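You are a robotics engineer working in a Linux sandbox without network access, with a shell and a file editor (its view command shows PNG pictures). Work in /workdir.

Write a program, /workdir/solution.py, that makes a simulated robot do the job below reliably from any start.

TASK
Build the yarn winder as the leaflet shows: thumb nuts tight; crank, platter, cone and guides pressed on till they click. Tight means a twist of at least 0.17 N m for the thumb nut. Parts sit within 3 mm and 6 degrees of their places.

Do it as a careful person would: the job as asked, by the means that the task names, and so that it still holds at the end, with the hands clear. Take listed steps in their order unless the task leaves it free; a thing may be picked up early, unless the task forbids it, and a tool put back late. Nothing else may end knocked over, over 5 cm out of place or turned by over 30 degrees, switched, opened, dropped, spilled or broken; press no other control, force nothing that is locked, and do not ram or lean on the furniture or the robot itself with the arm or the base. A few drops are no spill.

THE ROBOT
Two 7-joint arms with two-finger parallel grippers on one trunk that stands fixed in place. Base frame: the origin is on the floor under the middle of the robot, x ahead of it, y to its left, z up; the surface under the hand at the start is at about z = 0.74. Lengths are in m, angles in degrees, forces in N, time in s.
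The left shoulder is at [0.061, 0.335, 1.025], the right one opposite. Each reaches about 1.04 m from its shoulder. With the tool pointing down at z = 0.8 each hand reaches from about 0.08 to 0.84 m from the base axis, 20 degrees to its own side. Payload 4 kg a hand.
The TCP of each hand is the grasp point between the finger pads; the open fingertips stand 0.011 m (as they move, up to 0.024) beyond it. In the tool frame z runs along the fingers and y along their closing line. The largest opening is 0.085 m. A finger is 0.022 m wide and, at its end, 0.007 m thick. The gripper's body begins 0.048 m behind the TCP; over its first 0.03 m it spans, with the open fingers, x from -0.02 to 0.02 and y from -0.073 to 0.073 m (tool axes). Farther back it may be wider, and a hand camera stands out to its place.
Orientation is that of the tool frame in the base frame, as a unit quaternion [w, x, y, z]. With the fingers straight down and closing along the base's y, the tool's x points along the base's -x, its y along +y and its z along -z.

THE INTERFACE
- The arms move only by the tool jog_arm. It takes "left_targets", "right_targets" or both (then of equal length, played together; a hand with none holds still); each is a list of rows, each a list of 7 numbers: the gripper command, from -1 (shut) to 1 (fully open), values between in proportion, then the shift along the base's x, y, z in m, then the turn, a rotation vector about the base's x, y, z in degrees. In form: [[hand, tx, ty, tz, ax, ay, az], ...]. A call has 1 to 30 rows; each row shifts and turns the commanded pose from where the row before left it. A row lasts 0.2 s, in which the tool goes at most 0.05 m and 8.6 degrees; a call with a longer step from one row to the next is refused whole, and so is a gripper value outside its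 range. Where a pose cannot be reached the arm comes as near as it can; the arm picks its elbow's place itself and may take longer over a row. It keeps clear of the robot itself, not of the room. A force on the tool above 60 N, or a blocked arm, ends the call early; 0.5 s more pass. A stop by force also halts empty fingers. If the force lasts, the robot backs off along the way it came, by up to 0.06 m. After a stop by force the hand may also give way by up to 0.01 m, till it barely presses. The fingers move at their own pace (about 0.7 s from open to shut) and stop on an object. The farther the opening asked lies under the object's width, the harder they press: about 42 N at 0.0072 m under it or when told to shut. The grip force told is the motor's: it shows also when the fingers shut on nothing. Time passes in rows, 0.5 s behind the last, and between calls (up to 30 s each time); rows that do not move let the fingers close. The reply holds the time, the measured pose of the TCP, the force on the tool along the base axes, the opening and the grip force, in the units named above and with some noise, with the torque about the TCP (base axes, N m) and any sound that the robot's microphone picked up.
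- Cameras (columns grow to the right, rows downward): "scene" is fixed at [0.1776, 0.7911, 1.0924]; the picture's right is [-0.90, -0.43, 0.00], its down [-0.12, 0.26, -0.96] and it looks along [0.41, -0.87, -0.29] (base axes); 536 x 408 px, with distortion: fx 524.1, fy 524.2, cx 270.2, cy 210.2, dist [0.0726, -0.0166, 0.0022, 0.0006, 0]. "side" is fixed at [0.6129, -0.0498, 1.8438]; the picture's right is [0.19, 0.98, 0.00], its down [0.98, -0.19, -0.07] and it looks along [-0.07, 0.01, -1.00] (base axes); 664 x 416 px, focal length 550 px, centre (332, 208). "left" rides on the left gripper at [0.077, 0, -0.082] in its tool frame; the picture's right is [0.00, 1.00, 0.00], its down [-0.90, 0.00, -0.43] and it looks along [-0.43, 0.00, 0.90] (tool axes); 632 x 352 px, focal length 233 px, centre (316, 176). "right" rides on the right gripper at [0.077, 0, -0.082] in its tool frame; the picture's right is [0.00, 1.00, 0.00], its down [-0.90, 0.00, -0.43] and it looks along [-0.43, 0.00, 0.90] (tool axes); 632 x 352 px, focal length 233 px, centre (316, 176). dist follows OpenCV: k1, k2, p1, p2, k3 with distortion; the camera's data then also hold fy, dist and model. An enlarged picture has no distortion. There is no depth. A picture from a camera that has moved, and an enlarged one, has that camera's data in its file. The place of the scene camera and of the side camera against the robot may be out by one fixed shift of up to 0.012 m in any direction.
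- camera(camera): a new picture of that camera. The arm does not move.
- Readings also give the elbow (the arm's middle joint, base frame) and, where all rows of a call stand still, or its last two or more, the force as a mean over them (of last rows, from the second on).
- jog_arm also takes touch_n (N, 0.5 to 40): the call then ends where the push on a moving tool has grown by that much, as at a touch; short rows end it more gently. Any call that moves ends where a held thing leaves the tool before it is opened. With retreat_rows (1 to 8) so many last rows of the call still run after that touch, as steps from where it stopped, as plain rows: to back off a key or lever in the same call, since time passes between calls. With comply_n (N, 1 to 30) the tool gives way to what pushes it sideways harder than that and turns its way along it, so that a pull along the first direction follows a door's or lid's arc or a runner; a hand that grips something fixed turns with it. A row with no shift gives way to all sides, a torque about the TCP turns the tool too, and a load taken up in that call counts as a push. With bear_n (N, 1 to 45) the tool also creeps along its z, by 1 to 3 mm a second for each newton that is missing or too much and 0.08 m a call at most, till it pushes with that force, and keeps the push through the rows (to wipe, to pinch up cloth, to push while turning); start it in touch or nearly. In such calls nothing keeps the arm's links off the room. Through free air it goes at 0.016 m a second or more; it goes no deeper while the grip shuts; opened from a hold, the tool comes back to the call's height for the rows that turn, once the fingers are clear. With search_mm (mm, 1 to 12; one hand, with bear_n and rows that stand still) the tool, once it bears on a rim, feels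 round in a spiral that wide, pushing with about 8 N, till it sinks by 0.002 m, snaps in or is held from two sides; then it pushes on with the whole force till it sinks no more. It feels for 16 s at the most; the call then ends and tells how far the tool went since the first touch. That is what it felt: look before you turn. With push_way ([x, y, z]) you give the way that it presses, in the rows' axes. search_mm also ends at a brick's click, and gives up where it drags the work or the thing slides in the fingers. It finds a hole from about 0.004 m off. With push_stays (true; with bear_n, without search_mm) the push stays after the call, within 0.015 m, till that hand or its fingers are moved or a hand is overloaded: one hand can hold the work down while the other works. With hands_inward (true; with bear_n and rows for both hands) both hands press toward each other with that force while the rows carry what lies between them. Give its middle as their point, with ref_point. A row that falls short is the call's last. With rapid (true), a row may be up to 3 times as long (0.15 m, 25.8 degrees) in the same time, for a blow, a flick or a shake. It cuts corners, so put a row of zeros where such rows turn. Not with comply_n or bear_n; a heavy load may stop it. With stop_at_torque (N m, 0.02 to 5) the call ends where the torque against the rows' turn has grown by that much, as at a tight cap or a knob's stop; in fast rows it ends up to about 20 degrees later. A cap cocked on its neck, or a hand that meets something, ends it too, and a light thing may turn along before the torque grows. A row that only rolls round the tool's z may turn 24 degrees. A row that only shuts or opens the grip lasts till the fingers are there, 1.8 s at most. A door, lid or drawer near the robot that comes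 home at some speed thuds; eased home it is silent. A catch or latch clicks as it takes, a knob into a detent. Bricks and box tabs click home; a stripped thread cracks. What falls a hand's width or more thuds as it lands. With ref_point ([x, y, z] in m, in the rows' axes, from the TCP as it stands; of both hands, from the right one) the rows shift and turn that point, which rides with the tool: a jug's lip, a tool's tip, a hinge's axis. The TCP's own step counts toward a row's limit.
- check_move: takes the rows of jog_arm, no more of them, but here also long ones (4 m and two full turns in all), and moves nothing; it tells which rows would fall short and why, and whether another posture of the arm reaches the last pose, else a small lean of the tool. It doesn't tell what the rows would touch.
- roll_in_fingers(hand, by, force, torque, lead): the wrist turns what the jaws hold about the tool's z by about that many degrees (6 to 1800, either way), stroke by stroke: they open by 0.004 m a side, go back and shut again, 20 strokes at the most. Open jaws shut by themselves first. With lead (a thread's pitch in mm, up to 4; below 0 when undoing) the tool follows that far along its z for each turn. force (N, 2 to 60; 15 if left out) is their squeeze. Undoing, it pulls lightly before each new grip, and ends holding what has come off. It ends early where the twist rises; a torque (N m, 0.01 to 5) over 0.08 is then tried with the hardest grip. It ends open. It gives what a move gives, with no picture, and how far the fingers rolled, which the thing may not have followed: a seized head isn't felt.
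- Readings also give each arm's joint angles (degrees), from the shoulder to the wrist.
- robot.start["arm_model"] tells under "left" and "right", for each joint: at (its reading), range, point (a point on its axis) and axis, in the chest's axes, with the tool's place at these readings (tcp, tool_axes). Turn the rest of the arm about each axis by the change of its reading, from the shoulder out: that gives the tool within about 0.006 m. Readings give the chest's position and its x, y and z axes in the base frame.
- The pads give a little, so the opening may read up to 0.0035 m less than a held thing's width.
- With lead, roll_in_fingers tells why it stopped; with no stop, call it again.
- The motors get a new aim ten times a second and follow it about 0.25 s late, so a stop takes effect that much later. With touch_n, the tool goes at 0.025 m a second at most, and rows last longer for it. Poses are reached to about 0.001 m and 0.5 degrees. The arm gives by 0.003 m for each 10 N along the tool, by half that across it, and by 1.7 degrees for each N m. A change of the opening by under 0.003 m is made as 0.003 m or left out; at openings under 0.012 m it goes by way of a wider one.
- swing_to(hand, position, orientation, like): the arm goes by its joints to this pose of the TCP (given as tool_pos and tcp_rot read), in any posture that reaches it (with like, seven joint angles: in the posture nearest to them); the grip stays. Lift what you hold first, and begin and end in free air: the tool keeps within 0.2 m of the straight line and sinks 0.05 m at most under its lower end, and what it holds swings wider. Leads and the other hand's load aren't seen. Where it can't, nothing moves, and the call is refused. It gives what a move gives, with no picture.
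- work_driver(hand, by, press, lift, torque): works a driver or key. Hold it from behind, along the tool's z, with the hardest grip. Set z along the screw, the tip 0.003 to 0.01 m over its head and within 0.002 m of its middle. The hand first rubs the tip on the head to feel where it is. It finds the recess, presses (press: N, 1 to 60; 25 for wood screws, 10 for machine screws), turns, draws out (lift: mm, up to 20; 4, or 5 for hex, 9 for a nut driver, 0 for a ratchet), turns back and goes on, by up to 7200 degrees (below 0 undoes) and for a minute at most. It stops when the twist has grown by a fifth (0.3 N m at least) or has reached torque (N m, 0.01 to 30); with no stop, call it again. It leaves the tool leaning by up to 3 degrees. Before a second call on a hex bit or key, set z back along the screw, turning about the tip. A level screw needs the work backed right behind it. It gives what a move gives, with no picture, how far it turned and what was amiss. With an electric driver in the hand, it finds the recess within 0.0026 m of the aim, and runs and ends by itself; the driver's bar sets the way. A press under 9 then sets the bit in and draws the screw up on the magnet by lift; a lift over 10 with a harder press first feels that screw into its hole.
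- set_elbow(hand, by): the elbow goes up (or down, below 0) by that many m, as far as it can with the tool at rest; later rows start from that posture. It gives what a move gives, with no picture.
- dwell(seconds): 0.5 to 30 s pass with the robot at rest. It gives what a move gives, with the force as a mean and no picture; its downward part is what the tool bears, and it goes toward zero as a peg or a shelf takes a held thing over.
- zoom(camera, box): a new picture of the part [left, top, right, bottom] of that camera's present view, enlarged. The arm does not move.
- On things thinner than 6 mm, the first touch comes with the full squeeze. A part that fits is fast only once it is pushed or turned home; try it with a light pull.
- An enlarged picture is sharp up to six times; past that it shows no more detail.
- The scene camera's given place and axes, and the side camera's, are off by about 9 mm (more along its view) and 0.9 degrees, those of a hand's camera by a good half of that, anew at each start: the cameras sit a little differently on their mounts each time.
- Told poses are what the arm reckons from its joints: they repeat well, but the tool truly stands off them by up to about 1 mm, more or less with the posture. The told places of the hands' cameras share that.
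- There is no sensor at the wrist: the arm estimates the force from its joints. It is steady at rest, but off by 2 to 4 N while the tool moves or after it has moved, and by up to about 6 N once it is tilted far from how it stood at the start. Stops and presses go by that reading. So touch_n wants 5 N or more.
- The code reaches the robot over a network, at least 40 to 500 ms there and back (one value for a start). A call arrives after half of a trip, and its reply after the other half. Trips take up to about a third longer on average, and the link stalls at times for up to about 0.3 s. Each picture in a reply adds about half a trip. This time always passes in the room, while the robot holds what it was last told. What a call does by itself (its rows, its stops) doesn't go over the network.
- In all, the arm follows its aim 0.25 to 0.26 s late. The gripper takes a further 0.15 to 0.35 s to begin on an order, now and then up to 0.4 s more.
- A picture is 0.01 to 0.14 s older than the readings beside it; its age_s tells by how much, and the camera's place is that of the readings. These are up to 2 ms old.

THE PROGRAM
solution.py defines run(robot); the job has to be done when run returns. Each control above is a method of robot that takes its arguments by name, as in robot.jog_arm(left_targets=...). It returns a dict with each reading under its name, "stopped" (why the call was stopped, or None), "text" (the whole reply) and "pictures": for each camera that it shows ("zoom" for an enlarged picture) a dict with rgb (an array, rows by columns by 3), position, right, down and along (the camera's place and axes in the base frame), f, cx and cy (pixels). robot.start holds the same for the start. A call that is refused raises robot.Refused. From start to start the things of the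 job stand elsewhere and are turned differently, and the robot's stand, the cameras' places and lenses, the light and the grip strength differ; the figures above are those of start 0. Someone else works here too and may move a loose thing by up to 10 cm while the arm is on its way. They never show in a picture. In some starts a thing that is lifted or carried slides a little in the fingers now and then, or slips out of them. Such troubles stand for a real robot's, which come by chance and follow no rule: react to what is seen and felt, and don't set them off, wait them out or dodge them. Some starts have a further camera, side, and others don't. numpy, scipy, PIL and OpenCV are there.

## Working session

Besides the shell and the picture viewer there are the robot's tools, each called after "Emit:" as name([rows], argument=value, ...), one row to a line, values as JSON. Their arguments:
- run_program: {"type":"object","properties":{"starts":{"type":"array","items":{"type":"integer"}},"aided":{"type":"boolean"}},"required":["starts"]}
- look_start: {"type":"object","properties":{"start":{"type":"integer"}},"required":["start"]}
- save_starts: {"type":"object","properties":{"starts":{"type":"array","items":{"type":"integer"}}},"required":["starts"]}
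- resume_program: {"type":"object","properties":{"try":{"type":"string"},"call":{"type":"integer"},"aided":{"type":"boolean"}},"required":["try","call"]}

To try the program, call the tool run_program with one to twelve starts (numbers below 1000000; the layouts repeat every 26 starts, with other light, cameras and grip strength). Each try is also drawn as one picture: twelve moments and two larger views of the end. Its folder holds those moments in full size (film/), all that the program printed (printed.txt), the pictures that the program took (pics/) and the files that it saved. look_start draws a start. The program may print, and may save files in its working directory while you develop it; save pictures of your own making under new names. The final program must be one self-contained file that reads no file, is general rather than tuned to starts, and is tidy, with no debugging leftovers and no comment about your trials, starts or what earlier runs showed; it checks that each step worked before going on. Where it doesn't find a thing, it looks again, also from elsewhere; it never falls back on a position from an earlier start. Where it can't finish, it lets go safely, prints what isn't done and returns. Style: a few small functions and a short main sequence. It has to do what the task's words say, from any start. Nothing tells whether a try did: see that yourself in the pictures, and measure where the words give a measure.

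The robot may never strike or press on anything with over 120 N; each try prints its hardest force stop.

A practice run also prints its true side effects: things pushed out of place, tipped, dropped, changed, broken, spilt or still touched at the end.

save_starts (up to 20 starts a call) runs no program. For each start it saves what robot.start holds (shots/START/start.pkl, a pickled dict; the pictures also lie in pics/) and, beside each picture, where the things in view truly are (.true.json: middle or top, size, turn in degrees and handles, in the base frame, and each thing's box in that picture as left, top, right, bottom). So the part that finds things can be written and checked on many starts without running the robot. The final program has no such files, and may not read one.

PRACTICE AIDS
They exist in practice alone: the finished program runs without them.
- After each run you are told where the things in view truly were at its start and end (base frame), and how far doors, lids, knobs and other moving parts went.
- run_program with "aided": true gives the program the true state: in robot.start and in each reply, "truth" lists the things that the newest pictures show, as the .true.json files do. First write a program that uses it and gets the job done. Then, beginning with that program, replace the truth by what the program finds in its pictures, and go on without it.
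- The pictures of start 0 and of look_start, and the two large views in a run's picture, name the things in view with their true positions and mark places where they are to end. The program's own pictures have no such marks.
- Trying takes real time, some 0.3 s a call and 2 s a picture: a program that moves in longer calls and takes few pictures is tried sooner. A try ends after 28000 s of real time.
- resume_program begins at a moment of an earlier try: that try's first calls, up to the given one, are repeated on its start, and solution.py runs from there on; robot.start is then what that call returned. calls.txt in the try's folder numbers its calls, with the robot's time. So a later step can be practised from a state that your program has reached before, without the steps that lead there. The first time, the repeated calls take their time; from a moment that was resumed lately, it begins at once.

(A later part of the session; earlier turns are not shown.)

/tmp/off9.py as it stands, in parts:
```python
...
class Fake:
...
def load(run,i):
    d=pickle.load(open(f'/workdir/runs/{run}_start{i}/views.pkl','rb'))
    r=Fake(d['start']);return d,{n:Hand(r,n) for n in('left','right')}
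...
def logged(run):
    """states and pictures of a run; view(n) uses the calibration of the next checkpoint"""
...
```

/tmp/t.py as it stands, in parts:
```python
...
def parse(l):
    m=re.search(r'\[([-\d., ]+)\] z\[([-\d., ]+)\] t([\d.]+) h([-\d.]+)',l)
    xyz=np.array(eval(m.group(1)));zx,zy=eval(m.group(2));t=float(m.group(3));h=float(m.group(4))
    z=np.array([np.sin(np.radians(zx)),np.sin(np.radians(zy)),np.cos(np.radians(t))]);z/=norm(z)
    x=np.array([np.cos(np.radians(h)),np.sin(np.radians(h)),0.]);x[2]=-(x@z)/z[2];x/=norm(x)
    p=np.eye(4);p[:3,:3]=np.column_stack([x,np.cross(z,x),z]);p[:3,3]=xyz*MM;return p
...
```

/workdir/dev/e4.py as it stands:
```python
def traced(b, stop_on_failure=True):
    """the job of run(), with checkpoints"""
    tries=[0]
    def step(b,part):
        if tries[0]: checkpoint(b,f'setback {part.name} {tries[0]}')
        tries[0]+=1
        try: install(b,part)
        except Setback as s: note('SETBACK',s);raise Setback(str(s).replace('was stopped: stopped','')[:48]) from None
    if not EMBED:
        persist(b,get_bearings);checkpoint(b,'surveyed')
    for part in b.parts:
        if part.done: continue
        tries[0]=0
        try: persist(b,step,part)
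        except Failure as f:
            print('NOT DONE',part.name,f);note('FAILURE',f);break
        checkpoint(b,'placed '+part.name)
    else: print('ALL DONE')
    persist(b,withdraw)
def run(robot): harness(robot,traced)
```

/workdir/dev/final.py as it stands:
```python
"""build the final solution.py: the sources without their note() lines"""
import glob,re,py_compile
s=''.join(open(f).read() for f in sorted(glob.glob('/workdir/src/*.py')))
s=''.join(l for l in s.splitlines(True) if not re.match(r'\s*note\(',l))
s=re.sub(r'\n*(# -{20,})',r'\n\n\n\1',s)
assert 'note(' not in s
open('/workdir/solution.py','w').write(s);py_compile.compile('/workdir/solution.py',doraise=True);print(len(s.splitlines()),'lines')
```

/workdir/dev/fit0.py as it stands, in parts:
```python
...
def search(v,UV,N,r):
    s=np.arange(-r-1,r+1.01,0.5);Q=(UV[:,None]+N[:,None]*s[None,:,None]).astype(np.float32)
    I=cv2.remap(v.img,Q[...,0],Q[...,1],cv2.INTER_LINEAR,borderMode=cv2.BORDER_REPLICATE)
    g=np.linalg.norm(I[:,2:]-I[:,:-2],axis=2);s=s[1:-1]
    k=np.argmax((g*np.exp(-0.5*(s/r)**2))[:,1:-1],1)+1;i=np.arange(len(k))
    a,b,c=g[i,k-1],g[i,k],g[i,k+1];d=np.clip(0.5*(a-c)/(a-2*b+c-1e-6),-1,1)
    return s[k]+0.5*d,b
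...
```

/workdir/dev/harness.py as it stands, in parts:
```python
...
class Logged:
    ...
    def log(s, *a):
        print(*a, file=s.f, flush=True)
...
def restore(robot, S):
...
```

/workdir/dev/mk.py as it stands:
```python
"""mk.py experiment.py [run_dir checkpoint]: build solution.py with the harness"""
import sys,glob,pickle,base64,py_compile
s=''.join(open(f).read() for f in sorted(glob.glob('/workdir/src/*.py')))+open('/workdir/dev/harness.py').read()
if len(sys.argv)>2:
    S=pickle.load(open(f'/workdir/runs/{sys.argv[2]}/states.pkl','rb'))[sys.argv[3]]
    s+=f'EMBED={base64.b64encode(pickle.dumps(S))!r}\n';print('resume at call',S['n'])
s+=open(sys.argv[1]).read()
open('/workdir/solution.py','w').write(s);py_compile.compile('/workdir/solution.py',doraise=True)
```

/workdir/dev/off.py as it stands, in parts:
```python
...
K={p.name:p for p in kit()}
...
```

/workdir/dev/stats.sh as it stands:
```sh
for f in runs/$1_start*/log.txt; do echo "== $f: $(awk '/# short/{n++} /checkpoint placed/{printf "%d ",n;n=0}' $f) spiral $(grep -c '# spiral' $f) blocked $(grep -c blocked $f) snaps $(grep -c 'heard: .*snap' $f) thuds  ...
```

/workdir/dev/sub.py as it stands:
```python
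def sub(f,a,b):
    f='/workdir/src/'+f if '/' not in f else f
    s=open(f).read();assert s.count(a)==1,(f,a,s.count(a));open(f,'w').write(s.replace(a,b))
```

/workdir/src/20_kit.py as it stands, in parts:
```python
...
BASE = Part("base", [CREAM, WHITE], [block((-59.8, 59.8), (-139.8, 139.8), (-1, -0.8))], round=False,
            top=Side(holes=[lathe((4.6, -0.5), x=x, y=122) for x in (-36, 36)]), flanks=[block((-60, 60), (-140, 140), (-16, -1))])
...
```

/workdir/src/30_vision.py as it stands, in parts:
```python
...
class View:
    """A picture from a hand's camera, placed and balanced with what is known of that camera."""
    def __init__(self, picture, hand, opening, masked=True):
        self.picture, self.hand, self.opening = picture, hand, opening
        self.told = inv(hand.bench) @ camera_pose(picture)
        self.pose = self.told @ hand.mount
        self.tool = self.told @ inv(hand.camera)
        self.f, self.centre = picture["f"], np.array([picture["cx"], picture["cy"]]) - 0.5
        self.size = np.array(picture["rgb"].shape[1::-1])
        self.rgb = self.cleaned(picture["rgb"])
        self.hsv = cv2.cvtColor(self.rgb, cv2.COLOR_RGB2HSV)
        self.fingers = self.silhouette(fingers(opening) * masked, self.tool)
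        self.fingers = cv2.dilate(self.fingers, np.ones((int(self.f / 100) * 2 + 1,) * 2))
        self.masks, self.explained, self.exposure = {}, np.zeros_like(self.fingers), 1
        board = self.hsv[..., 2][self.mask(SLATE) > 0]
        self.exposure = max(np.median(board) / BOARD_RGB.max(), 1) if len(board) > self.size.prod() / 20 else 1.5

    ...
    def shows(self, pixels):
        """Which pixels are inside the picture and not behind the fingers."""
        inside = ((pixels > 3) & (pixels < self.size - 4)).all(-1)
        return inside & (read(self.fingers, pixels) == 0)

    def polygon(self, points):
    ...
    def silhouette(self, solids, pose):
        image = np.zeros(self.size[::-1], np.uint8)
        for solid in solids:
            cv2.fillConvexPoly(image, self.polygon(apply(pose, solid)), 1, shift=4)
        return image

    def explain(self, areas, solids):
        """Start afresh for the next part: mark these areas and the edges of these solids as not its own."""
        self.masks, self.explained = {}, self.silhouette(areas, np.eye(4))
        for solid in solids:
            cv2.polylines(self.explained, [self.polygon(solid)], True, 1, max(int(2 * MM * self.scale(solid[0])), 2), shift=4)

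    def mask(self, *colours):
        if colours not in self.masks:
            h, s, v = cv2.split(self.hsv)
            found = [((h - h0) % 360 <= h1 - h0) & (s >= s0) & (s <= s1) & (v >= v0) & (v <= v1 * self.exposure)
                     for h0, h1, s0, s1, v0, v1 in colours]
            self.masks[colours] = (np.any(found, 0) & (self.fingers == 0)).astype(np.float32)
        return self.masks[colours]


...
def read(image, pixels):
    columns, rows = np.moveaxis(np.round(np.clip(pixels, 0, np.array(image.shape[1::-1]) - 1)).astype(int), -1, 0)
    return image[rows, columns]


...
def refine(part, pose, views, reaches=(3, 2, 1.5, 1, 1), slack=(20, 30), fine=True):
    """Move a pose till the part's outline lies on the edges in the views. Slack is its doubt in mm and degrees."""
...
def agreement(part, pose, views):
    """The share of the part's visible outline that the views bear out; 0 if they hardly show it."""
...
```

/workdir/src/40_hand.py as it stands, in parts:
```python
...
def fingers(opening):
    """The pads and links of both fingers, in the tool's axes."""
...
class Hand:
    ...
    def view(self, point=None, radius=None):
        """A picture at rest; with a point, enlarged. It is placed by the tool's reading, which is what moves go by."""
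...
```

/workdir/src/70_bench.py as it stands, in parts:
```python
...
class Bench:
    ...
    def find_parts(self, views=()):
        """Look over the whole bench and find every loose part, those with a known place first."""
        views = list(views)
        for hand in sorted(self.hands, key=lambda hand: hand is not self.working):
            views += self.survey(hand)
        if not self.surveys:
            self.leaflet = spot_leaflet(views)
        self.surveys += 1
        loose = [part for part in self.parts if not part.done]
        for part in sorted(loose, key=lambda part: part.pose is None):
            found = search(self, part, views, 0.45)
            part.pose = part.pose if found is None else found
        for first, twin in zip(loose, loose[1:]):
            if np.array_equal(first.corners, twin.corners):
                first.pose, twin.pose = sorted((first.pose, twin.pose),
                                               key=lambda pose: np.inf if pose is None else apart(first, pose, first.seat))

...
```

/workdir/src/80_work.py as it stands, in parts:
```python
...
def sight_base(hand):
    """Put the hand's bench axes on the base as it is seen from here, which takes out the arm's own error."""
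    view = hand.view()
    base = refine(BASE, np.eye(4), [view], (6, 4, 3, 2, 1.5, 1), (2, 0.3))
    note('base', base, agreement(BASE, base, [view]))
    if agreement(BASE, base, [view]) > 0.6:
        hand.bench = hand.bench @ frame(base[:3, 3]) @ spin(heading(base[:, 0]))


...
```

```bash
cd /workdir; cat > /tmp/g2.py <<'E'
import glob,re,numpy as np
B=[];n=0
for f in sorted(glob.glob('/workdir/runs/0[23][0-9]_*/log.txt')):
    run=f.split('/')[3]
    if run<'023': continue
    L=open(f).read().split('\n');first=True;last=None
    for i,l in enumerate(L):
        if 'checkpoint surveyed' in l: first=False
        m=re.search(r'# search (.*guide) (\[.*?\]|None)(.*)',l)
        if m and first:
            n+=1;p=eval(m.group(2))
            if p is None or np.linalg.norm(np.abs(p)-np.array([95,375,16]))>5: print(run,l[:100])
        m=re.search(r'# follow (.*?) \[',l)
        if m: last=m.group(1)
        m=re.search(r'# base (\[.*?\]).* ([\d.]+)$',l)
        if m and run>'03':
            p=np.array(eval(m.group(1)));B.append(np.linalg.norm(p))
            if np.linalg.norm(p)>1.3 or float(m.group(2))<0.7: print('   ',run,last,l.strip())
print(n,len(B),np.percentile(B,[50,90,99]))
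E
python3 /tmp/g2.py
```

```text
    030_start13 winding cone # base [-0.5, -0.1, 0.1] z[0.0, -0.0] t0.0 h0.0 0.38
    030_start2 winding cone # base [0.0, 0.0, 0.0] z[0.0, 0.0] t0.0 h0.0 0.0
    030_start2 far yarn guide # base [0.4, 0.0, -0.4] z[0.0, -0.0] t0.0 h0.0 0.62
    030_start2 near yarn guide # base [0.2, -0.0, 0.0] z[0.0, -0.0] t0.0 h-0.1 0.69
    030_start22 gear plate # base [-0.5, 0.0, 0.2] z[0.0, -0.0] t0.0 h-0.0 0.06
    030_start22 winding cone # base [-0.1, 0.0, -0.1] z[0.0, 0.0] t0.0 h0.0 0.66
    030_start22 far yarn guide # base [-0.2, -0.2, -0.4] z[0.0, -0.0] t0.1 h-0.0 0.69
    030_start45 winding cone # base [-0.3, -0.3, -0.2] z[-0.0, 0.0] t0.0 h0.0 0.26
    030_start46 right thumb nut # base [1.3, 0.2, 0.3] z[0.0, -0.0] t0.0 h-0.1 0.8
    030_start46 crank # base [-0.7, -0.6, -1.0] z[0.0, 0.0] t0.0 h0.0 0.71
    030_start47 winding cone # base [-0.1, -0.1, 0.0] z[0.0, -0.0] t0.0 h0.0 0.45
    032_start56 far yarn guide # base [0.7, -0.0, 0.9] z[-0.0, 0.0] t0.0 h0.0 0.68
    032_start57 winding cone # base [0.7, -0.3, -0.3] z[0.0, 0.0] t0.0 h-0.0 0.66
    032_start57 far yarn guide # base [-0.3, -0.3, -0.2] z[0.0, -0.1] t0.1 h-0.0 0.67
    032_start58 winding cone # base [-0.2, 0.2, 0.2] z[0.0, -0.0] t0.0 h0.0 0.35
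032_start73    # search near yarn guide [97.0, 383.7, -16.0] z[-1.6, -4.7] t5.0 h-104.7 any 0.84
    032_start73 gear plate # base [-2.9, 0.1, 2.3] z[0.0, 0.0] t0.1 h-0.1 0.08
    032_start73 crank # base [-1.5, -0.1, -1.0] z[0.0, -0.0] t0.0 h0.0 0.93
    032_start73 winding cone # base [-0.3, -0.3, -0.3] z[0.0, 0.0] t0.0 h0.0 0.57
    032_start73 far yarn guide # base [-0.1, 0.4, -0.2] z[-0.0, -0.0] t0.0 h-0.0 0.69
    032_start73 near yarn guide # base [0.2, -0.8, 1.3] z[-0.0, 0.1] t0.1 h-0.0 0.87
    032_start74 gear plate # base [-0.2, 0.0, -0.3] z[0.0, 0.0] t0.0 h-0.0 0.5
    032_start74 winding cone # base [1.4, -0.2, -0.5] z[-0.0, 0.0] t0.0 h-0.0 0.6
    032_start74 far yarn guide # base [-0.1, -0.2, 0.0] z[-0.0, 0.0] t0.0 h-0.0 0.65
    032_start74 near yarn guide # base [1.2, -0.4, 1.1] z[-0.0, 0.1] t0.1 h-0.1 0.78
    032_start80 crank # base [-1.4, -0.4, -0.2] z[-0.1, 0.0] t0.1 h0.1 0.97
    032_start80 winding cone # base [0.0, 0.0, 0.0] z[0.0, 0.0] t0.0 h0.0 0.0
    032_start80 far yarn guide # base [-0.6, -0.1, 0.2] z[0.0, -0.0] t0.0 h-0.0 0.68
    032_start80 near yarn guide # base [1.4, 0.3, 0.9] z[-0.0, 0.1] t0.1 h0.0 0.85
    033_start59 gear plate # base [1.7, 0.0, 4.2] z[-0.0, 0.1] t0.1 h-0.1 0.83
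    033_start59 left thumb nut # base [-1.4, -0.3, -4.2] z[-0.0, -0.1] t0.1 h0.1 0.92
    033_start59 crank # base [-0.3, 0.0, 0.3] z[0.0, -0.1] t0.1 h0.0 0.37
    033_start60 gear plate # base [-1.3, 0.0, -0.7] z[0.0, -0.1] t0.1 h-0.1 0.95
    033_start60 left thumb nut # base [1.4, 0.3, 0.6] z[-0.0, -0.2] t0.2 h0.2 0.93
    033_start60 winding cone # base [-1.5, 0.3, -1.0] z[0.0, -0.1] t0.1 h-0.2 0.82
    033_start61 crank # base [-0.9, -0.2, 0.2] z[-0.0, 0.0] t0.0 h-0.1 0.67
    033_start61 winding cone # base [0.0, 0.0, 0.0] z[0.0, 0.0] t0.0 h0.0 0.0
    033_start61 far yarn guide # base [0.2, -0.7, 0.1] z[-0.1, 0.0] t0.1 h-0.0 0.67
    033_start62 crank # base [-1.3, -0.9, -1.8] z[0.0, 0.1] t0.1 h0.1 0.94
    033_start62 winding cone # base [0.1, -0.2, -0.2] z[-0.0, 0.0] t0.0 h0.0 0.29
    033_start62 far yarn guide # base [-0.7, -0.1, 0.1] z[0.0, -0.0] t0.0 h-0.1 0.69
    033_start62 near yarn guide # base [1.4, 0.6, 1.9] z[-0.1, 0.2] t0.2 h-0.1 0.81
    033_start63 far yarn guide # base [0.1, -0.1, 0.5] z[-0.0, 0.0] t0.0 h0.0 0.68
58 200 [0.6164414  1.16831476 3.71004811]
```

```bash
cd /workdir; cat > /tmp/p.py <<'E'
exec(open('/workdir/dev/sub.py').read())
sub('30_vision.py','''        self.fingers = self.silhouette(fingers(opening) * masked, self.tool)
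        self.fingers = cv2.dilate(self.fingers, np.ones((int(self.f / 100) * 2 + 1,) * 2))
        self.masks, self.explained, self.exposure = {}, np.zeros_like(self.fingers), 1
''','''        self.hidden, self.explained = np.zeros((2, *self.size[::-1]), np.uint8)
        self.hide(fingers(opening) * masked, self.tool)
        self.masks, self.exposure = {}, 1
''')
sub('30_vision.py','''        """Which pixels are inside the picture and not behind the fingers."""
        inside = ((pixels > 3) & (pixels < self.size - 4)).all(-1)
        return inside & (read(self.fingers, pixels) == 0)
''','''        """Which pixels are inside the picture and not hidden."""
        inside = ((pixels > 3) & (pixels < self.size - 4)).all(-1)
        return inside & (read(self.hidden, pixels) == 0)
''')
sub('30_vision.py','''    def explain(self, areas, solids):''','''    def hide(self, solids, pose):
        """Leave out of account what these solids cover."""
        self.hidden |= cv2.dilate(self.silhouette(solids, pose), np.ones((int(self.f / 100) * 2 + 1,) * 2))

    def explain(self, areas, solids):''')
sub('30_vision.py','(self.fingers == 0)','(self.hidden == 0)')
sub('80_work.py','''    view = hand.view()
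    base = refine''','''    view = hand.view()
    view.hide(hand.load.body, view.tool @ inv(hand.hold.pose))
    base = refine''')
sub('70_bench.py','''        """Look over the whole bench and find every loose part, those with a known place first."""
''','''        """Look over the whole bench for the loose parts. Those with a known place come first, and keep it if in doubt."""
''')
sub('70_bench.py','''search(self, part, views, 0.45)''','''search(self, part, views, 0.45 if part.pose is None else 0.72)''')
E
python3 /tmp/p.py; grep -n '\.fingers' src/* dev/*.py | head
cat > /tmp/t4.py <<'E'
exec(open('/tmp/t.py').read().split('ims=[]')[0])
ch=0;tot=0
for f in sorted(glob.glob('/workdir/runs/03[023]_*/log.txt')):
    run=f.split('/')[3];S,P,view=logged(run);L=open(f).read().split('\n')
    for i,l in enumerate(L):
        if not l.startswith('   # base'): continue
        part=K[re.search(r'# follow (.*?) \[',L[i-2]).group(1)];n=int(L[i-1].split()[0])
        st=max([s for s in S.values() if s['n']<n],key=lambda s:s['n']);h=restore(Fake(None),st).hands[L[n and i-1].split()[2]=='r']
        v=View(P[n],h,view(n).opening);res=[]
        for k in (0,1):
            if k: v.hide(part.body,parse(L[i-2]))
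            b=refine(BASE,np.eye(4),[v],(6,4,3,2,1.5,1),(2,0.3));res.append((b[:3,3]*1e3,agreement(BASE,b,[v])))
        eff=[r[0]*(r[1]>0.6) for r in res];tot+=1
        if norm(eff[0]-eff[1])>0.6 or norm(eff[1])>2: print(run,part.name,*[f'{np.round(r[0],1)} {r[1]:.2f}' for r in res])
print(tot)
E
timeout 500 python3 /tmp/t4.py
```

```text
033_start59 gear plate [1.7 0.  4.2] 0.83 [0. 0. 0.] 0.00
033_start59 left thumb nut [-1.4 -0.3 -4.2] 0.92 [-1.4 -0.3 -4.1] 1.00
033_start62 crank [-1.3 -0.9 -1.8] 0.94 [-1.3 -0.9 -1.8] 0.99
033_start62 near yarn guide [1.4 0.6 1.9] 0.81 [1.4 0.6 1.9] 0.83
200
```

```bash
cd /workdir; cp -r src dev/bak/src_v14; python3 dev/mk.py dev/e4.py
```

```text
(no output)
```

Emit:
run_program(starts=[65,66,67,68,69,70])

```text
start 65: the program ran to its end; ended at 1226 s after 420 calls; force stops 0; side effects: none; picture: runs/034_start65/film.png
truly, at the start (base frame, m): large gear middle [0.529, -0.467, 0.775], turned -180.0 degrees; idler gear middle [0.743, 0.321, 0.76], turned 168.0 degrees; small gear middle [0.57, 0.351, 0.775], turned 163.0 degrees; gear plate middle [0.723, -0.048, 0.765], turned -90.0 degrees; thumb nut middle [0.593, 0.27, 0.757], turned -4.0 degrees; yarn guide middle [0.683, 0.335, 0.803], turned -90.0 degrees; thumb nut middle [0.739, -0.33, 0.757], turned -36.0 degrees; yarn guide middle [0.683, -0.415, 0.803], turned -90.0 degrees; crank middle [0.522, -0.375, 0.761], turned 108.0 degrees; platter middle [0.536, 0.169, 0.769], turned -122.0 degrees; winding cone middle [0.656, -0.24, 0.768], turned -32.0 degrees; pink tray middle [0.558, -0.595, 0.751], turned 0.0 degrees; winder base middle [0.588, -0.04, 0.779], turned -90.0 degrees; yarn winder board middle [0.623, -0.04,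 0.753], turned -90.0 degrees
truly, at the end (base frame, m): large gear middle [0.588, -0.1, 0.793], turned -134.0 degrees; idler gear middle [0.589, -0.042, 0.778], turned 141.0 degrees; small gear middle [0.589, -0.003, 0.793], turned 122.0 degrees; gear plate middle [0.589, -0.058, 0.792], turned -90.0 degrees; thumb nut middle [0.589, 0.038, 0.802], turned -52.0 degrees; yarn guide middle [0.625, 0.082, 0.807], turned -130.0 degrees; thumb nut middle [0.588, -0.154, 0.802], turned -46.0 degrees; yarn guide middle [0.553, 0.082, 0.807], turned -89.0 degrees; crank middle [0.588, -0.122, 0.831], turned -91.0 degrees; platter middle [0.589, -0.003, 0.825], turned -138.0 degrees; winding cone middle [0.589, -0.003, 0.871], turned -56.0 degrees; pink tray middle [0.558, -0.595, 0.751], turned 0.0 degrees; pincushion middle [0.328, -0.8, 0.757], turned -90.0 degrees
ALL DONE

start 66: the program ran to its end; ended at 1156 s after 423 calls; force stops 0; side effects: none; picture: runs/034_start66/film.png
truly, at the start (base frame, m): large gear middle [0.548, -0.43, 0.773], turned -46.0 degrees; idler gear middle [0.7, 0.22, 0.76], turned -177.0 degrees; small gear middle [0.476, 0.338, 0.775], turned -29.0 degrees; gear plate middle [0.723, 0.002, 0.765], turned -90.0 degrees; thumb nut middle [0.692, 0.476, 0.747], turned -150.0 degrees; yarn guide middle [0.683, 0.385, 0.803], turned -90.0 degrees; thumb nut middle [0.75, -0.294, 0.757], turned 23.0 degrees; yarn guide middle [0.683, -0.365, 0.803], turned -90.0 degrees; crank middle [0.572, -0.212, 0.761], turned 63.0 degrees; platter middle [0.563, 0.364, 0.769], turned 119.0 degrees; winding cone middle [0.683, -0.205, 0.795], turned -90.0 degrees; winder base middle [0.588, 0.01, 0.779], turned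 -90.0 degrees; yarn winder board middle [0.623, 0.01, 0.753], turned -90.0 degrees; yarn winder leaflet middle [0.871, 0.091, 0.873], turned -90.0 degrees; pink tray middle [0.558, -0.545, 0.751], turned 0.0 degrees
truly, at the end (base frame, m): large gear middle [0.589, -0.05, 0.793], turned 63.0 degrees; idler gear middle [0.589, 0.008, 0.778], turned 166.0 degrees; small gear middle [0.588, 0.047, 0.793], turned -61.0 degrees; gear plate middle [0.589, -0.008, 0.792], turned -90.0 degrees; thumb nut middle [0.589, 0.088, 0.802], turned 85.0 degrees; yarn guide middle [0.625, 0.132, 0.807], turned -142.0 degrees; thumb nut middle [0.588, -0.104, 0.802], turned 34.0 degrees; yarn guide middle [0.553, 0.132, 0.807], turned -56.0 degrees; crank middle [0.589, -0.072, 0.831], turned -90.0 degrees; platter middle [0.588, 0.047, 0.825], turned 77.0 degrees; winding cone middle [0.588, 0.047, 0.871], turned -79.0 degrees; pink tray middle [0.558, -0.545, 0.751], turned 0.0 degrees; pincushion middle [0.328, -0.75, 0.757], turned -90.0 degrees
ALL DONE

start 67: the program ran to its end; ended at 1477 s after 570 calls; force stops 0; side effects: none; picture: runs/034_start67/film.png
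truly, at the start (base frame, m): large gear middle [0.466, -0.127, 0.774], turned -87.0 degrees; idler gear middle [0.673, 0.41, 0.755], turned -123.0 degrees; small gear middle [0.492, 0.17, 0.775], turned -116.0 degrees; gear plate middle [0.723, -0.048, 0.765], turned -90.0 degrees; thumb nut middle [0.603, 0.351, 0.757], turned -103.0 degrees; yarn guide middle [0.683, 0.335, 0.803], turned -90.0 degrees; thumb nut middle [0.663, -0.319, 0.757], turned 77.0 degrees; yarn guide middle [0.683, -0.415, 0.803], turned -90.0 degrees; crank middle [0.451, -0.35, 0.753], turned -56.0 degrees; platter middle [0.566, 0.252, 0.769], turned 170.0 degrees; winding cone middle [0.704, -0.239, 0.768], turned 57.0 degrees; winder base middle [0.588, -0.04, 0.779], turned -90.0 degrees; yarn winder board middle [0.623, -0.04, 0.753], turned -90.0 degrees
truly, at the end (base frame, m): large gear middle [0.588, -0.1, 0.793], turned -118.0 degrees; idler gear middle [0.589, -0.043, 0.778], turned 166.0 degrees; small gear middle [0.589, -0.003, 0.793], turned -122.0 degrees; gear plate middle [0.589, -0.059, 0.792], turned -90.0 degrees; thumb nut middle [0.588, 0.038, 0.802], turned -171.0 degrees; yarn guide middle [0.624, 0.082, 0.807], turned -79.0 degrees; thumb nut middle [0.588, -0.154, 0.802], turned 72.0 degrees; yarn guide middle [0.552, 0.082, 0.807], turned -32.0 degrees; crank middle [0.588, -0.122, 0.831], turned -90.0 degrees; platter middle [0.589, -0.003, 0.825], turned 143.0 degrees; winding cone middle [0.589, -0.003, 0.871], turned -155.0 degrees; pink tray middle [0.558, -0.595, 0.751], turned 0.0 degrees; pincushion middle [0.328, -0.8, 0.757], turned -90.0 degrees
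Setback: the left arm  (left hand): the held thing left t.
Setback: the left arm  in row 5 (left hand): the held thi.
Setback: the right arm  in row 6 (right hand): the held t.
ALL DONE

start 68: the program ran to its end; ended at 1347 s after 483 calls; force stops 0; side effects: none; picture: runs/034_start68/film.png
truly, at the start (base frame, m): large gear middle [0.515, -0.188, 0.774], turned 118.0 degrees; idler gear middle [0.699, 0.489, 0.76], turned -157.0 degrees; small gear middle [0.572, 0.459, 0.775], turned 177.0 degrees; gear plate middle [0.773, 0.052, 0.765], turned -90.0 degrees; thumb nut middle [0.77, 0.377, 0.757], turned -47.0 degrees; yarn guide middle [0.733, 0.435, 0.803], turned -90.0 degrees; thumb nut middle [0.801, -0.285, 0.757], turned -146.0 degrees; yarn guide middle [0.733, -0.315, 0.803], turned -90.0 degrees; crank middle [0.618, -0.347, 0.761], turned 150.0 degrees; platter middle [0.542, 0.285, 0.769], turned -112.0 degrees; winding cone middle [0.712, -0.131, 0.768], turned -92.0 degrees; winder base middle [0.638, 0.06, 0.779], turned -90.0 degrees; yarn winder board middle [0.673, 0.06, 0.753], turned -90.0 degrees
truly, at the end (base frame, m): large gear middle [0.639, 0.0, 0.793], turned 34.0 degrees; idler gear middle [0.638, 0.058, 0.778], turned 165.0 degrees; small gear middle [0.638, 0.097, 0.793], turned 148.0 degrees; gear plate middle [0.638, 0.042, 0.792], turned -90.0 degrees; thumb nut middle [0.638, 0.138, 0.802], turned -93.0 degrees; yarn guide middle [0.674, 0.182, 0.807], turned -149.0 degrees; thumb nut middle [0.638, -0.054, 0.802], turned -137.0 degrees; yarn guide middle [0.602, 0.182, 0.807], turned -52.0 degrees; crank middle [0.638, -0.022, 0.831], turned -91.0 degrees; platter middle [0.638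, 0.097, 0.825], turned -123.0 degrees; winding cone middle [0.638, 0.097, 0.871], turned -91.0 degrees; pincushion middle [0.378, -0.7, 0.757], turned -90.0 degrees; pink tray middle [0.608, -0.495, 0.751], turned 0.0 degrees
Setback: the left arm  (left hand): the held thing left t.
ALL DONE

start 69: the program ran to its end; ended at 1223 s after 430 calls; force stops 0; side effects: none; picture: runs/034_start69/film.png
truly, at the start (base frame, m): large gear middle [0.461, -0.109, 0.773], turned 103.0 degrees; idler gear middle [0.779, 0.373, 0.758], turned 94.0 degrees; small gear middle [0.56, 0.309, 0.775], turned -90.0 degrees; gear plate middle [0.723, 0.052, 0.765], turned -90.0 degrees; thumb nut middle [0.602, 0.487, 0.757], turned -139.0 degrees; yarn guide middle [0.683, 0.435, 0.803], turned -90.0 degrees; thumb nut middle [0.768, -0.311, 0.757], turned 162.0 degrees; yarn guide middle [0.683, -0.315, 0.803], turned -90.0 degrees; crank middle [0.571, -0.361, 0.76], turned 154.0 degrees; platter middle [0.455, 0.276, 0.762], turned 12.0 degrees; winding cone middle [0.652, -0.155, 0.768], turned 174.0 degrees; winder base middle [0.588, 0.06, 0.779], turned -90.0 degrees; yarn winder board middle [0.623, 0.06, 0.753], turned -90.0 degrees
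truly, at the end (base frame, m): large gear middle [0.588, 0.0, 0.793], turned 64.0 degrees; idler gear middle [0.588, 0.058, 0.778], turned 138.0 degrees; small gear middle [0.588, 0.097, 0.793], turned -122.0 degrees; gear plate middle [0.589, 0.043, 0.792], turned -90.0 degrees; thumb nut middle [0.588, 0.138, 0.802], turned 162.0 degrees; yarn guide middle [0.625, 0.182, 0.807], turned -110.0 degrees; thumb nut middle [0.588, -0.054, 0.802], turned -136.0 degrees; yarn guide middle [0.553, 0.182, 0.807], turned -54.0 degrees; crank middle [0.588, -0.021, 0.831], turned -90.0 degrees; platter middle [0.588, 0.097, 0.825], turned -13.0 degrees; winding cone middle [0.588, 0.097, 0.871], turned -99.0 degrees; pincushion middle [0.328, -0.7, 0.757], turned -90.0 degrees; pink tray middle [0.558, -0.495, 0.751], turned 0.0 degrees
ALL DONE

start 70: the program ran to its end; ended at 1196 s after 436 calls; force stops 0; side effects: none; picture: runs/034_start70/film.png
truly, at the start (base frame, m): large gear middle [0.554, -0.387, 0.775], turned -76.0 degrees; idler gear middle [0.652, 0.456, 0.756], turned -30.0 degrees; small gear middle [0.508, 0.242, 0.771], turned 8.0 degrees; gear plate middle [0.773, 0.002, 0.765], turned -90.0 degrees; thumb nut middle [0.659, 0.227, 0.757], turned -42.0 degrees; yarn guide middle [0.733, 0.385, 0.803], turned -90.0 degrees; thumb nut middle [0.691, -0.415, 0.757], turned -29.0 degrees; yarn guide middle [0.733, -0.365, 0.803], turned -90.0 degrees; crank middle [0.635, -0.392, 0.761], turned 82.0 degrees; platter middle [0.509, 0.153, 0.759], turned -7.0 degrees; winding cone middle [0.749, -0.148, 0.768], turned 155.0 degrees; pink tray middle [0.608, -0.545, 0.751], turned 0.0 degrees; winder base middle [0.638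, 0.01, 0.779], turned -90.0 degrees; yarn winder board middle [0.673, 0.01, 0.753], turned -90.0 degrees
truly, at the end (base frame, m): large gear middle [0.638, -0.05, 0.793], turned -66.0 degrees; idler gear middle [0.639, 0.008, 0.778], turned -111.0 degrees; small gear middle [0.638, 0.048, 0.793], turned -120.0 degrees; gear plate middle [0.638, -0.008, 0.792], turned -90.0 degrees; thumb nut middle [0.639, 0.088, 0.802], turned -95.0 degrees; yarn guide middle [0.675, 0.132, 0.807], turned -116.0 degrees; thumb nut middle [0.638, -0.104, 0.802], turned -23.0 degrees; yarn guide middle [0.603, 0.132, 0.807], turned -34.0 degrees; crank middle [0.638, -0.071, 0.831], turned -90.0 degrees; platter middle [0.638, 0.048, 0.825], turned -15.0 degrees; winding cone middle [0.638, 0.048, 0.871], turned -99.0 degrees; pincushion middle [0.378, -0.75, 0.757], turned -90.0 degrees; pink tray middle [0.608, -0.545, 0.751], turned 0.0 degrees
ALL DONE
```

```bash
cd /workdir; sh dev/stats.sh 034; python3 dev/final.py; cp solution.py dev/bak/final_v14.py; python3 - <<'E'
import ast,re,collections
s=open('/workdir/solution.py').read();t=ast.parse(s)
names=[n.name for n in ast.walk(t) if isinstance(n,(ast.FunctionDef,ast.ClassDef))]+[x.id for n in t.body if isinstance(n,ast.Assign) for y in n.targets for x in ast.walk(y) if isinstance(x,ast.Name)]+[a.asname or a.name for n in t.body if isinstance(n,(ast.Import,ast.ImportFrom)) for a in n.names]
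print('unused:',[n for n in names if len(re.findall(r'\b'+n+r'\b',s))<2])
print('longest line',max(map(len,s.splitlines())),'longest functions',sorted(((n.end_lineno-n.lineno+1,n.name) for n in ast.walk(t) if isinstance(n,ast.FunctionDef)),reverse=True)[:4])
print(re.findall(r'.*(?:\bopen\(|pickle|truth|debug|TODO|trial|start \d|imwrite).*',s))
E
grep -n 'print(' solution.py
```

```text
== runs/034_start65/log.txt: 1 1 1 1 1 1 1 1 1 1 1  spiral 0 blocked 0 snaps 5 thuds 0 shoves 0
== runs/034_start66/log.txt: 1 1 1 1 1 1 1 1 3 1 1  spiral 0 blocked 0 snaps 5 thuds 0 shoves 0
== runs/034_start67/log.txt: 1 1 1 1 1 1 1 1 1 2 1  spiral 0 blocked 0 snaps 5 thuds 2 shoves 0
== runs/034_start68/log.txt: 1 1 1 1 1 1 1 1 1 1 1  spiral 0 blocked 0 snaps 5 thuds 0 shoves 0
== runs/034_start69/log.txt: 1 1 1 1 1 3 1 1 1 1 1  spiral 0 blocked 0 snaps 5 thuds 0 shoves 0
== runs/034_start70/log.txt: 1 1 1 1 1 1 1 1 1 1 3  spiral 0 blocked 0 snaps 5 thuds 0 shoves 0
1598 lines
unused: ['run', '__post_init__', '__getitem__']
longest line 138 longest functions [(30, 'calibrate'), (24, 'travel'), (23, 'refine'), (22, 'insert')]
[]
1574:            print(f"Setback: {setback}.")
1594:        print("The yarn winder is built.")
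1596:        print(f"Stopping, as {failure}. Not done:", ", ".join(part.name for part in bench.parts if not part.done))
```

Emit:
run_program(starts=[71,72,75,76,77,78])

```text
start 71: the program ran to its end; ended at 1222 s after 431 calls; force stops 0; side effects: none; picture: runs/035_start71/film.png
truly, at the start (base frame, m): large gear middle [0.492, -0.291, 0.775], turned 44.0 degrees; idler gear middle [0.63, 0.308, 0.76], turned -13.0 degrees; small gear middle [0.456, 0.308, 0.77], turned -6.0 degrees; gear plate middle [0.723, 0.052, 0.765], turned -90.0 degrees; thumb nut middle [0.638, 0.236, 0.757], turned 135.0 degrees; yarn guide middle [0.683, 0.435, 0.803], turned -90.0 degrees; thumb nut middle [0.718, -0.27, 0.757], turned 30.0 degrees; yarn guide middle [0.683, -0.315, 0.803], turned -90.0 degrees; crank middle [0.48, -0.17, 0.76], turned 11.0 degrees; platter middle [0.5, 0.432, 0.769], turned 14.0 degrees; winding cone middle [0.646, -0.136, 0.768], turned 131.0 degrees; winder base middle [0.588, 0.06, 0.779], turned -90.0 degrees; yarn winder board middle [0.623, 0.06, 0.753], turned -90.0 degrees; pink tray middle [0.558, -0.495, 0.751], turned 0.0 degrees
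truly, at the end (base frame, m): large gear middle [0.589, 0.0, 0.793], turned 77.0 degrees; idler gear middle [0.589, 0.058, 0.778], turned -39.0 degrees; small gear middle [0.589, 0.098, 0.793], turned 30.0 degrees; gear plate middle [0.589, 0.042, 0.792], turned -90.0 degrees; thumb nut middle [0.589, 0.138, 0.802], turned 120.0 degrees; yarn guide middle [0.625, 0.182, 0.807], turned -105.0 degrees; thumb nut middle [0.588, -0.054, 0.802], turned 37.0 degrees; yarn guide middle [0.553, 0.182, 0.807], turned -52.0 degrees; crank middle [0.589, -0.021, 0.831], turned -90.0 degrees; platter middle [0.589, 0.098, 0.825], turned -27.0 degrees; winding cone middle [0.589, 0.098, 0.871], turned -102.0 degrees; pincushion middle [0.328, -0.7, 0.757], turned -90.0 degrees; pink tray middle [0.558, -0.495, 0.751], turned 0.0 degrees
The yarn winder is built.

start 72: the program ran to its end; ended at 1412 s after 514 calls; force stops 0; side effects: none; picture: runs/035_start72/film.png
truly, at the start (base frame, m): large gear middle [0.462, -0.242, 0.773], turned -86.0 degrees; idler gear middle [0.617, 0.335, 0.76], turned 111.0 degrees; small gear middle [0.528, 0.332, 0.775], turned -54.0 degrees; gear plate middle [0.723, -0.048, 0.765], turned -90.0 degrees; thumb nut middle [0.661, 0.402, 0.749], turned 119.0 degrees; yarn guide middle [0.683, 0.335, 0.803], turned -90.0 degrees; thumb nut middle [0.635, -0.48, 0.749], turned 163.0 degrees; yarn guide middle [0.683, -0.415, 0.803], turned -90.0 degrees; crank middle [0.57, -0.25, 0.761], turned -1.0 degrees; platter middle [0.461, 0.124, 0.759], turned 28.0 degrees; winding cone middle [0.683, -0.255, 0.795], turned -90.0 degrees; winder base middle [0.588, -0.04, 0.779], turned -90.0 degrees; yarn winder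 board middle [0.623, -0.04, 0.753], turned -90.0 degrees
truly, at the end (base frame, m): large gear middle [0.589, -0.101, 0.793], turned -75.0 degrees; idler gear middle [0.589, -0.043, 0.778], turned 64.0 degrees; small gear middle [0.589, -0.003, 0.793], turned -90.0 degrees; gear plate middle [0.589, -0.059, 0.792], turned -90.0 degrees; thumb nut middle [0.589, 0.038, 0.802], turned -24.0 degrees; yarn guide middle [0.625, 0.082, 0.807], turned -130.0 degrees; thumb nut middle [0.589, -0.154, 0.802], turned -20.0 degrees; yarn guide middle [0.553, 0.082, 0.807], turned -31.0 degrees; crank middle [0.589, -0.122, 0.831], turned -90.0 degrees; platter middle [0.589, -0.003, 0.825], turned 30.0 degrees; winding cone middle [0.589, -0.003, 0.871], turned -61.0 degrees; pink tray middle [0.558, -0.599, 0.751], turned -2.0 degrees; pincushion middle [0.328, -0.8, 0.757], turned -90.0 degrees
Setback: the right arm was stopped: stopped in row 5 (right hand): the held thing left the tool; the commanded pose is now the measured one.
Setback: the right arm was stopped: stopped in row 3 (right hand): the held thing left the tool; the commanded pose is now the measured one.
The yarn winder is built.

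start 75: the program ran to its end; ended at 1250 s after 448 calls; force stops 0; side effects: none; picture: runs/035_start75/film.png
truly, at the start (base frame, m): large gear middle [0.477, -0.304, 0.775], turned 62.0 degrees; idler gear middle [0.649, 0.183, 0.76], turned 147.0 degrees; small gear middle [0.521, 0.18, 0.775], turned 3.0 degrees; gear plate middle [0.723, -0.048, 0.765], turned -90.0 degrees; thumb nut middle [0.637, 0.312, 0.757], turned 36.0 degrees; yarn guide middle [0.683, 0.335, 0.803], turned -90.0 degrees; thumb nut middle [0.76, -0.293, 0.757], turned 65.0 degrees; yarn guide middle [0.683, -0.415, 0.803], turned -90.0 degrees; crank middle [0.493, -0.405, 0.761], turned 25.0 degrees; platter middle [0.531, 0.308, 0.769], turned 2.0 degrees; winding cone middle [0.736, -0.23, 0.768], turned 89.0 degrees; pink tray middle [0.558, -0.595, 0.751], turned 0.0 degrees; winder base middle [0.588, -0.04, 0.779], turned -90.0 degrees; yarn winder board middle [0.623, -0.04, 0.753], turned -90.0 degrees
truly, at the end (base frame, m): large gear middle [0.588, -0.1, 0.793], turned 96.0 degrees; idler gear middle [0.588, -0.042, 0.778], turned 110.0 degrees; small gear middle [0.589, -0.003, 0.793], turned 1.0 degrees; gear plate middle [0.589, -0.059, 0.792], turned -90.0 degrees; thumb nut middle [0.589, 0.038, 0.802], turned -8.0 degrees; yarn guide middle [0.625, 0.082, 0.807], turned -164.0 degrees; thumb nut middle [0.588, -0.154, 0.802], turned 132.0 degrees; yarn guide middle [0.553, 0.082, 0.807], turned -31.0 degrees; crank middle [0.589, -0.121, 0.831], turned -90.0 degrees; platter middle [0.589, -0.003, 0.825], turned -29.0 degrees; winding cone middle [0.589, -0.003, 0.871], turned -85.0 degrees; pink tray middle [0.558, -0.595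, 0.751], turned 0.0 degrees; pincushion middle [0.328, -0.8, 0.757], turned -90.0 degrees
Setback: the fingers did not close on the platter.
The yarn winder is built.

start 76: the program ran to its end; ended at 1514 s after 540 calls; force stops 0; side effects: none; picture: runs/035_start76/film.png
truly, at the start (base frame, m): large gear middle [0.555, -0.224, 0.775], turned -18.0 degrees; idler gear middle [0.734, 0.449, 0.757], turned -7.0 degrees; small gear middle [0.56, 0.337, 0.775], turned 143.0 degrees; gear plate middle [0.773, 0.002, 0.765], turned -90.0 degrees; thumb nut middle [0.668, 0.32, 0.757], turned -138.0 degrees; yarn guide middle [0.733, 0.385, 0.803], turned -90.0 degrees; thumb nut middle [0.786, -0.342, 0.757], turned -137.0 degrees; yarn guide middle [0.733, -0.365, 0.803], turned -90.0 degrees; crank middle [0.559, -0.335, 0.761], turned 56.0 degrees; platter middle [0.611, 0.458, 0.762], turned 16.0 degrees; winding cone middle [0.702, -0.19, 0.768], turned -167.0 degrees; pink tray middle [0.608, -0.545, 0.751], turned 0.0 degrees; winder base middle [0.638, 0.01, 0.779], turned -90.0 degrees; yarn winder board middle [0.673, 0.01, 0.753], turned -90.0 degrees
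truly, at the end (base frame, m): large gear middle [0.638, -0.05, 0.793], turned 0.0 degrees; idler gear middle [0.639, 0.007, 0.778], turned -115.0 degrees; small gear middle [0.639, 0.047, 0.793], turned 118.0 degrees; gear plate middle [0.639, -0.009, 0.792], turned -90.0 degrees; thumb nut middle [0.639, 0.088, 0.802], turned 169.0 degrees; yarn guide middle [0.675, 0.132, 0.807], turned -168.0 degrees; thumb nut middle [0.638, -0.104, 0.802], turned -133.0 degrees; yarn guide middle [0.603, 0.132, 0.807], turned -50.0 degrees; crank middle [0.638, -0.072, 0.831], turned -91.0 degrees; platter middle [0.639, 0.047, 0.825], turned -100.0 degrees; winding cone middle [0.639, 0.047, 0.871], turned 90.0 degrees; pincushion middle [0.378, -0.75, 0.757], turned -90.0 degrees; pink tray middle [0.608, -0.545, 0.751], turned 0.0 degrees
Setback: the far yarn guide does not go on.
The yarn winder is built.

start 77: the program ran to its end; ended at 1598 s after 524 calls; force stops 0; side effects: none; picture: runs/035_start77/film.png
truly, at the start (base frame, m): large gear middle [0.478, -0.143, 0.775], turned -17.0 degrees; idler gear middle [0.754, 0.443, 0.76], turned 78.0 degrees; small gear middle [0.487, 0.452, 0.775], turned 102.0 degrees; gear plate middle [0.723, 0.102, 0.765], turned -90.0 degrees; thumb nut middle [0.609, 0.336, 0.757], turned 37.0 degrees; yarn guide middle [0.683, 0.485, 0.803], turned -90.0 degrees; thumb nut middle [0.722, -0.181, 0.757], turned 46.0 degrees; yarn guide middle [0.683, -0.265, 0.803], turned -90.0 degrees; crank middle [0.495, -0.031, 0.761], turned 98.0 degrees; platter middle [0.572, 0.47, 0.769], turned -172.0 degrees; winding cone middle [0.668, -0.088, 0.768], turned 52.0 degrees; winder base middle [0.588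, 0.11, 0.779], turned -90.0 degrees; yarn winder board middle [0.623, 0.11, 0.753], turned -90.0 degrees
truly, at the end (base frame, m): large gear middle [0.589, 0.05, 0.793], turned -4.0 degrees; idler gear middle [0.589, 0.107, 0.778], turned 24.0 degrees; small gear middle [0.589, 0.147, 0.793], turned 76.0 degrees; gear plate middle [0.589, 0.093, 0.792], turned -90.0 degrees; thumb nut middle [0.589, 0.188, 0.802], turned 36.0 degrees; yarn guide middle [0.625, 0.232, 0.807], turned -120.0 degrees; thumb nut middle [0.589, -0.004, 0.802], turned 42.0 degrees; yarn guide middle [0.553, 0.232, 0.807], turned -46.0 degrees; crank middle [0.589, 0.029, 0.831], turned -89.0 degrees; platter middle [0.589, 0.147, 0.825], turned 154.0 degrees; winding cone middle [0.589, 0.147, 0.871], turned 128.0 degrees; pincushion middle [0.328, -0.65, 0.757], turned -90.0 degrees; pink tray middle [0.558, -0.445, 0.751], turned 0.0 degrees
Setback: the left arm was stopped: stopped (left hand): the held thing left the tool; the commanded pose is now the measured one.
Setback: the left thumb nut is not where it should be.
Setback: the left arm was stopped: stopped in row 5 (left hand): the held thing left the tool; the commanded pose is now the measured one.
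The yarn winder is built.

start 78: the program ran to its end; ended at 1187 s after 445 calls; force stops 0; side effects: none; picture: runs/035_start78/film.png
truly, at the start (base frame, m): large gear middle [0.488, -0.279, 0.775], turned 167.0 degrees; idler gear middle [0.793, 0.263, 0.755], turned 179.0 degrees; small gear middle [0.548, 0.372, 0.775], turned 164.0 degrees; gear plate middle [0.723, -0.048, 0.765], turned -90.0 degrees; thumb nut middle [0.711, 0.239, 0.757], turned -179.0 degrees; yarn guide middle [0.683, 0.335, 0.803], turned -90.0 degrees; thumb nut middle [0.656, -0.459, 0.757], turned 46.0 degrees; yarn guide middle [0.683, -0.415, 0.803], turned -90.0 degrees; crank middle [0.51, -0.383, 0.761], turned -105.0 degrees; platter middle [0.454, -0.017, 0.762], turned 41.0 degrees; winding cone middle [0.72, -0.229, 0.768], turned -159.0 degrees; winder base middle [0.588, -0.04, 0.779], turned -90.0 degrees; pink tray middle [0.558, -0.595, 0.751], turned 0.0 degrees; yarn winder board middle [0.623, -0.04, 0.753], turned -90.0 degrees
truly, at the end (base frame, m): large gear middle [0.588, -0.1, 0.793], turned -164.0 degrees; idler gear middle [0.588, -0.043, 0.778], turned 115.0 degrees; small gear middle [0.589, -0.003, 0.793], turned 121.0 degrees; gear plate middle [0.589, -0.059, 0.792], turned -90.0 degrees; thumb nut middle [0.589, 0.038, 0.802], turned 126.0 degrees; yarn guide middle [0.625, 0.082, 0.807], turned -116.0 degrees; thumb nut middle [0.588, -0.154, 0.802], turned 36.0 degrees; yarn guide middle [0.553, 0.082, 0.807], turned -36.0 degrees; crank middle [0.588, -0.122, 0.831], turned -90.0 degrees; platter middle [0.589, -0.003, 0.825], turned 165.0 degrees; winding cone middle [0.589, -0.003, 0.871], turned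 -53.0 degrees; pink tray middle [0.558, -0.595, 0.751], turned 0.0 degrees; pincushion middle [0.328, -0.8, 0.757], turned -90.0 degrees
The yarn winder is built.
```

```bash
cd /workdir && cmp solution.py dev/bak/final_v14.py && echo same && wc -l solution.py && ls runs | tail -12
```

```text
same
1598 solution.py
034_start66
034_start67
034_start68
034_start69
034_start70
035_start71
035_start72
035_start75
035_start76
035_start77
035_start78
x46
```

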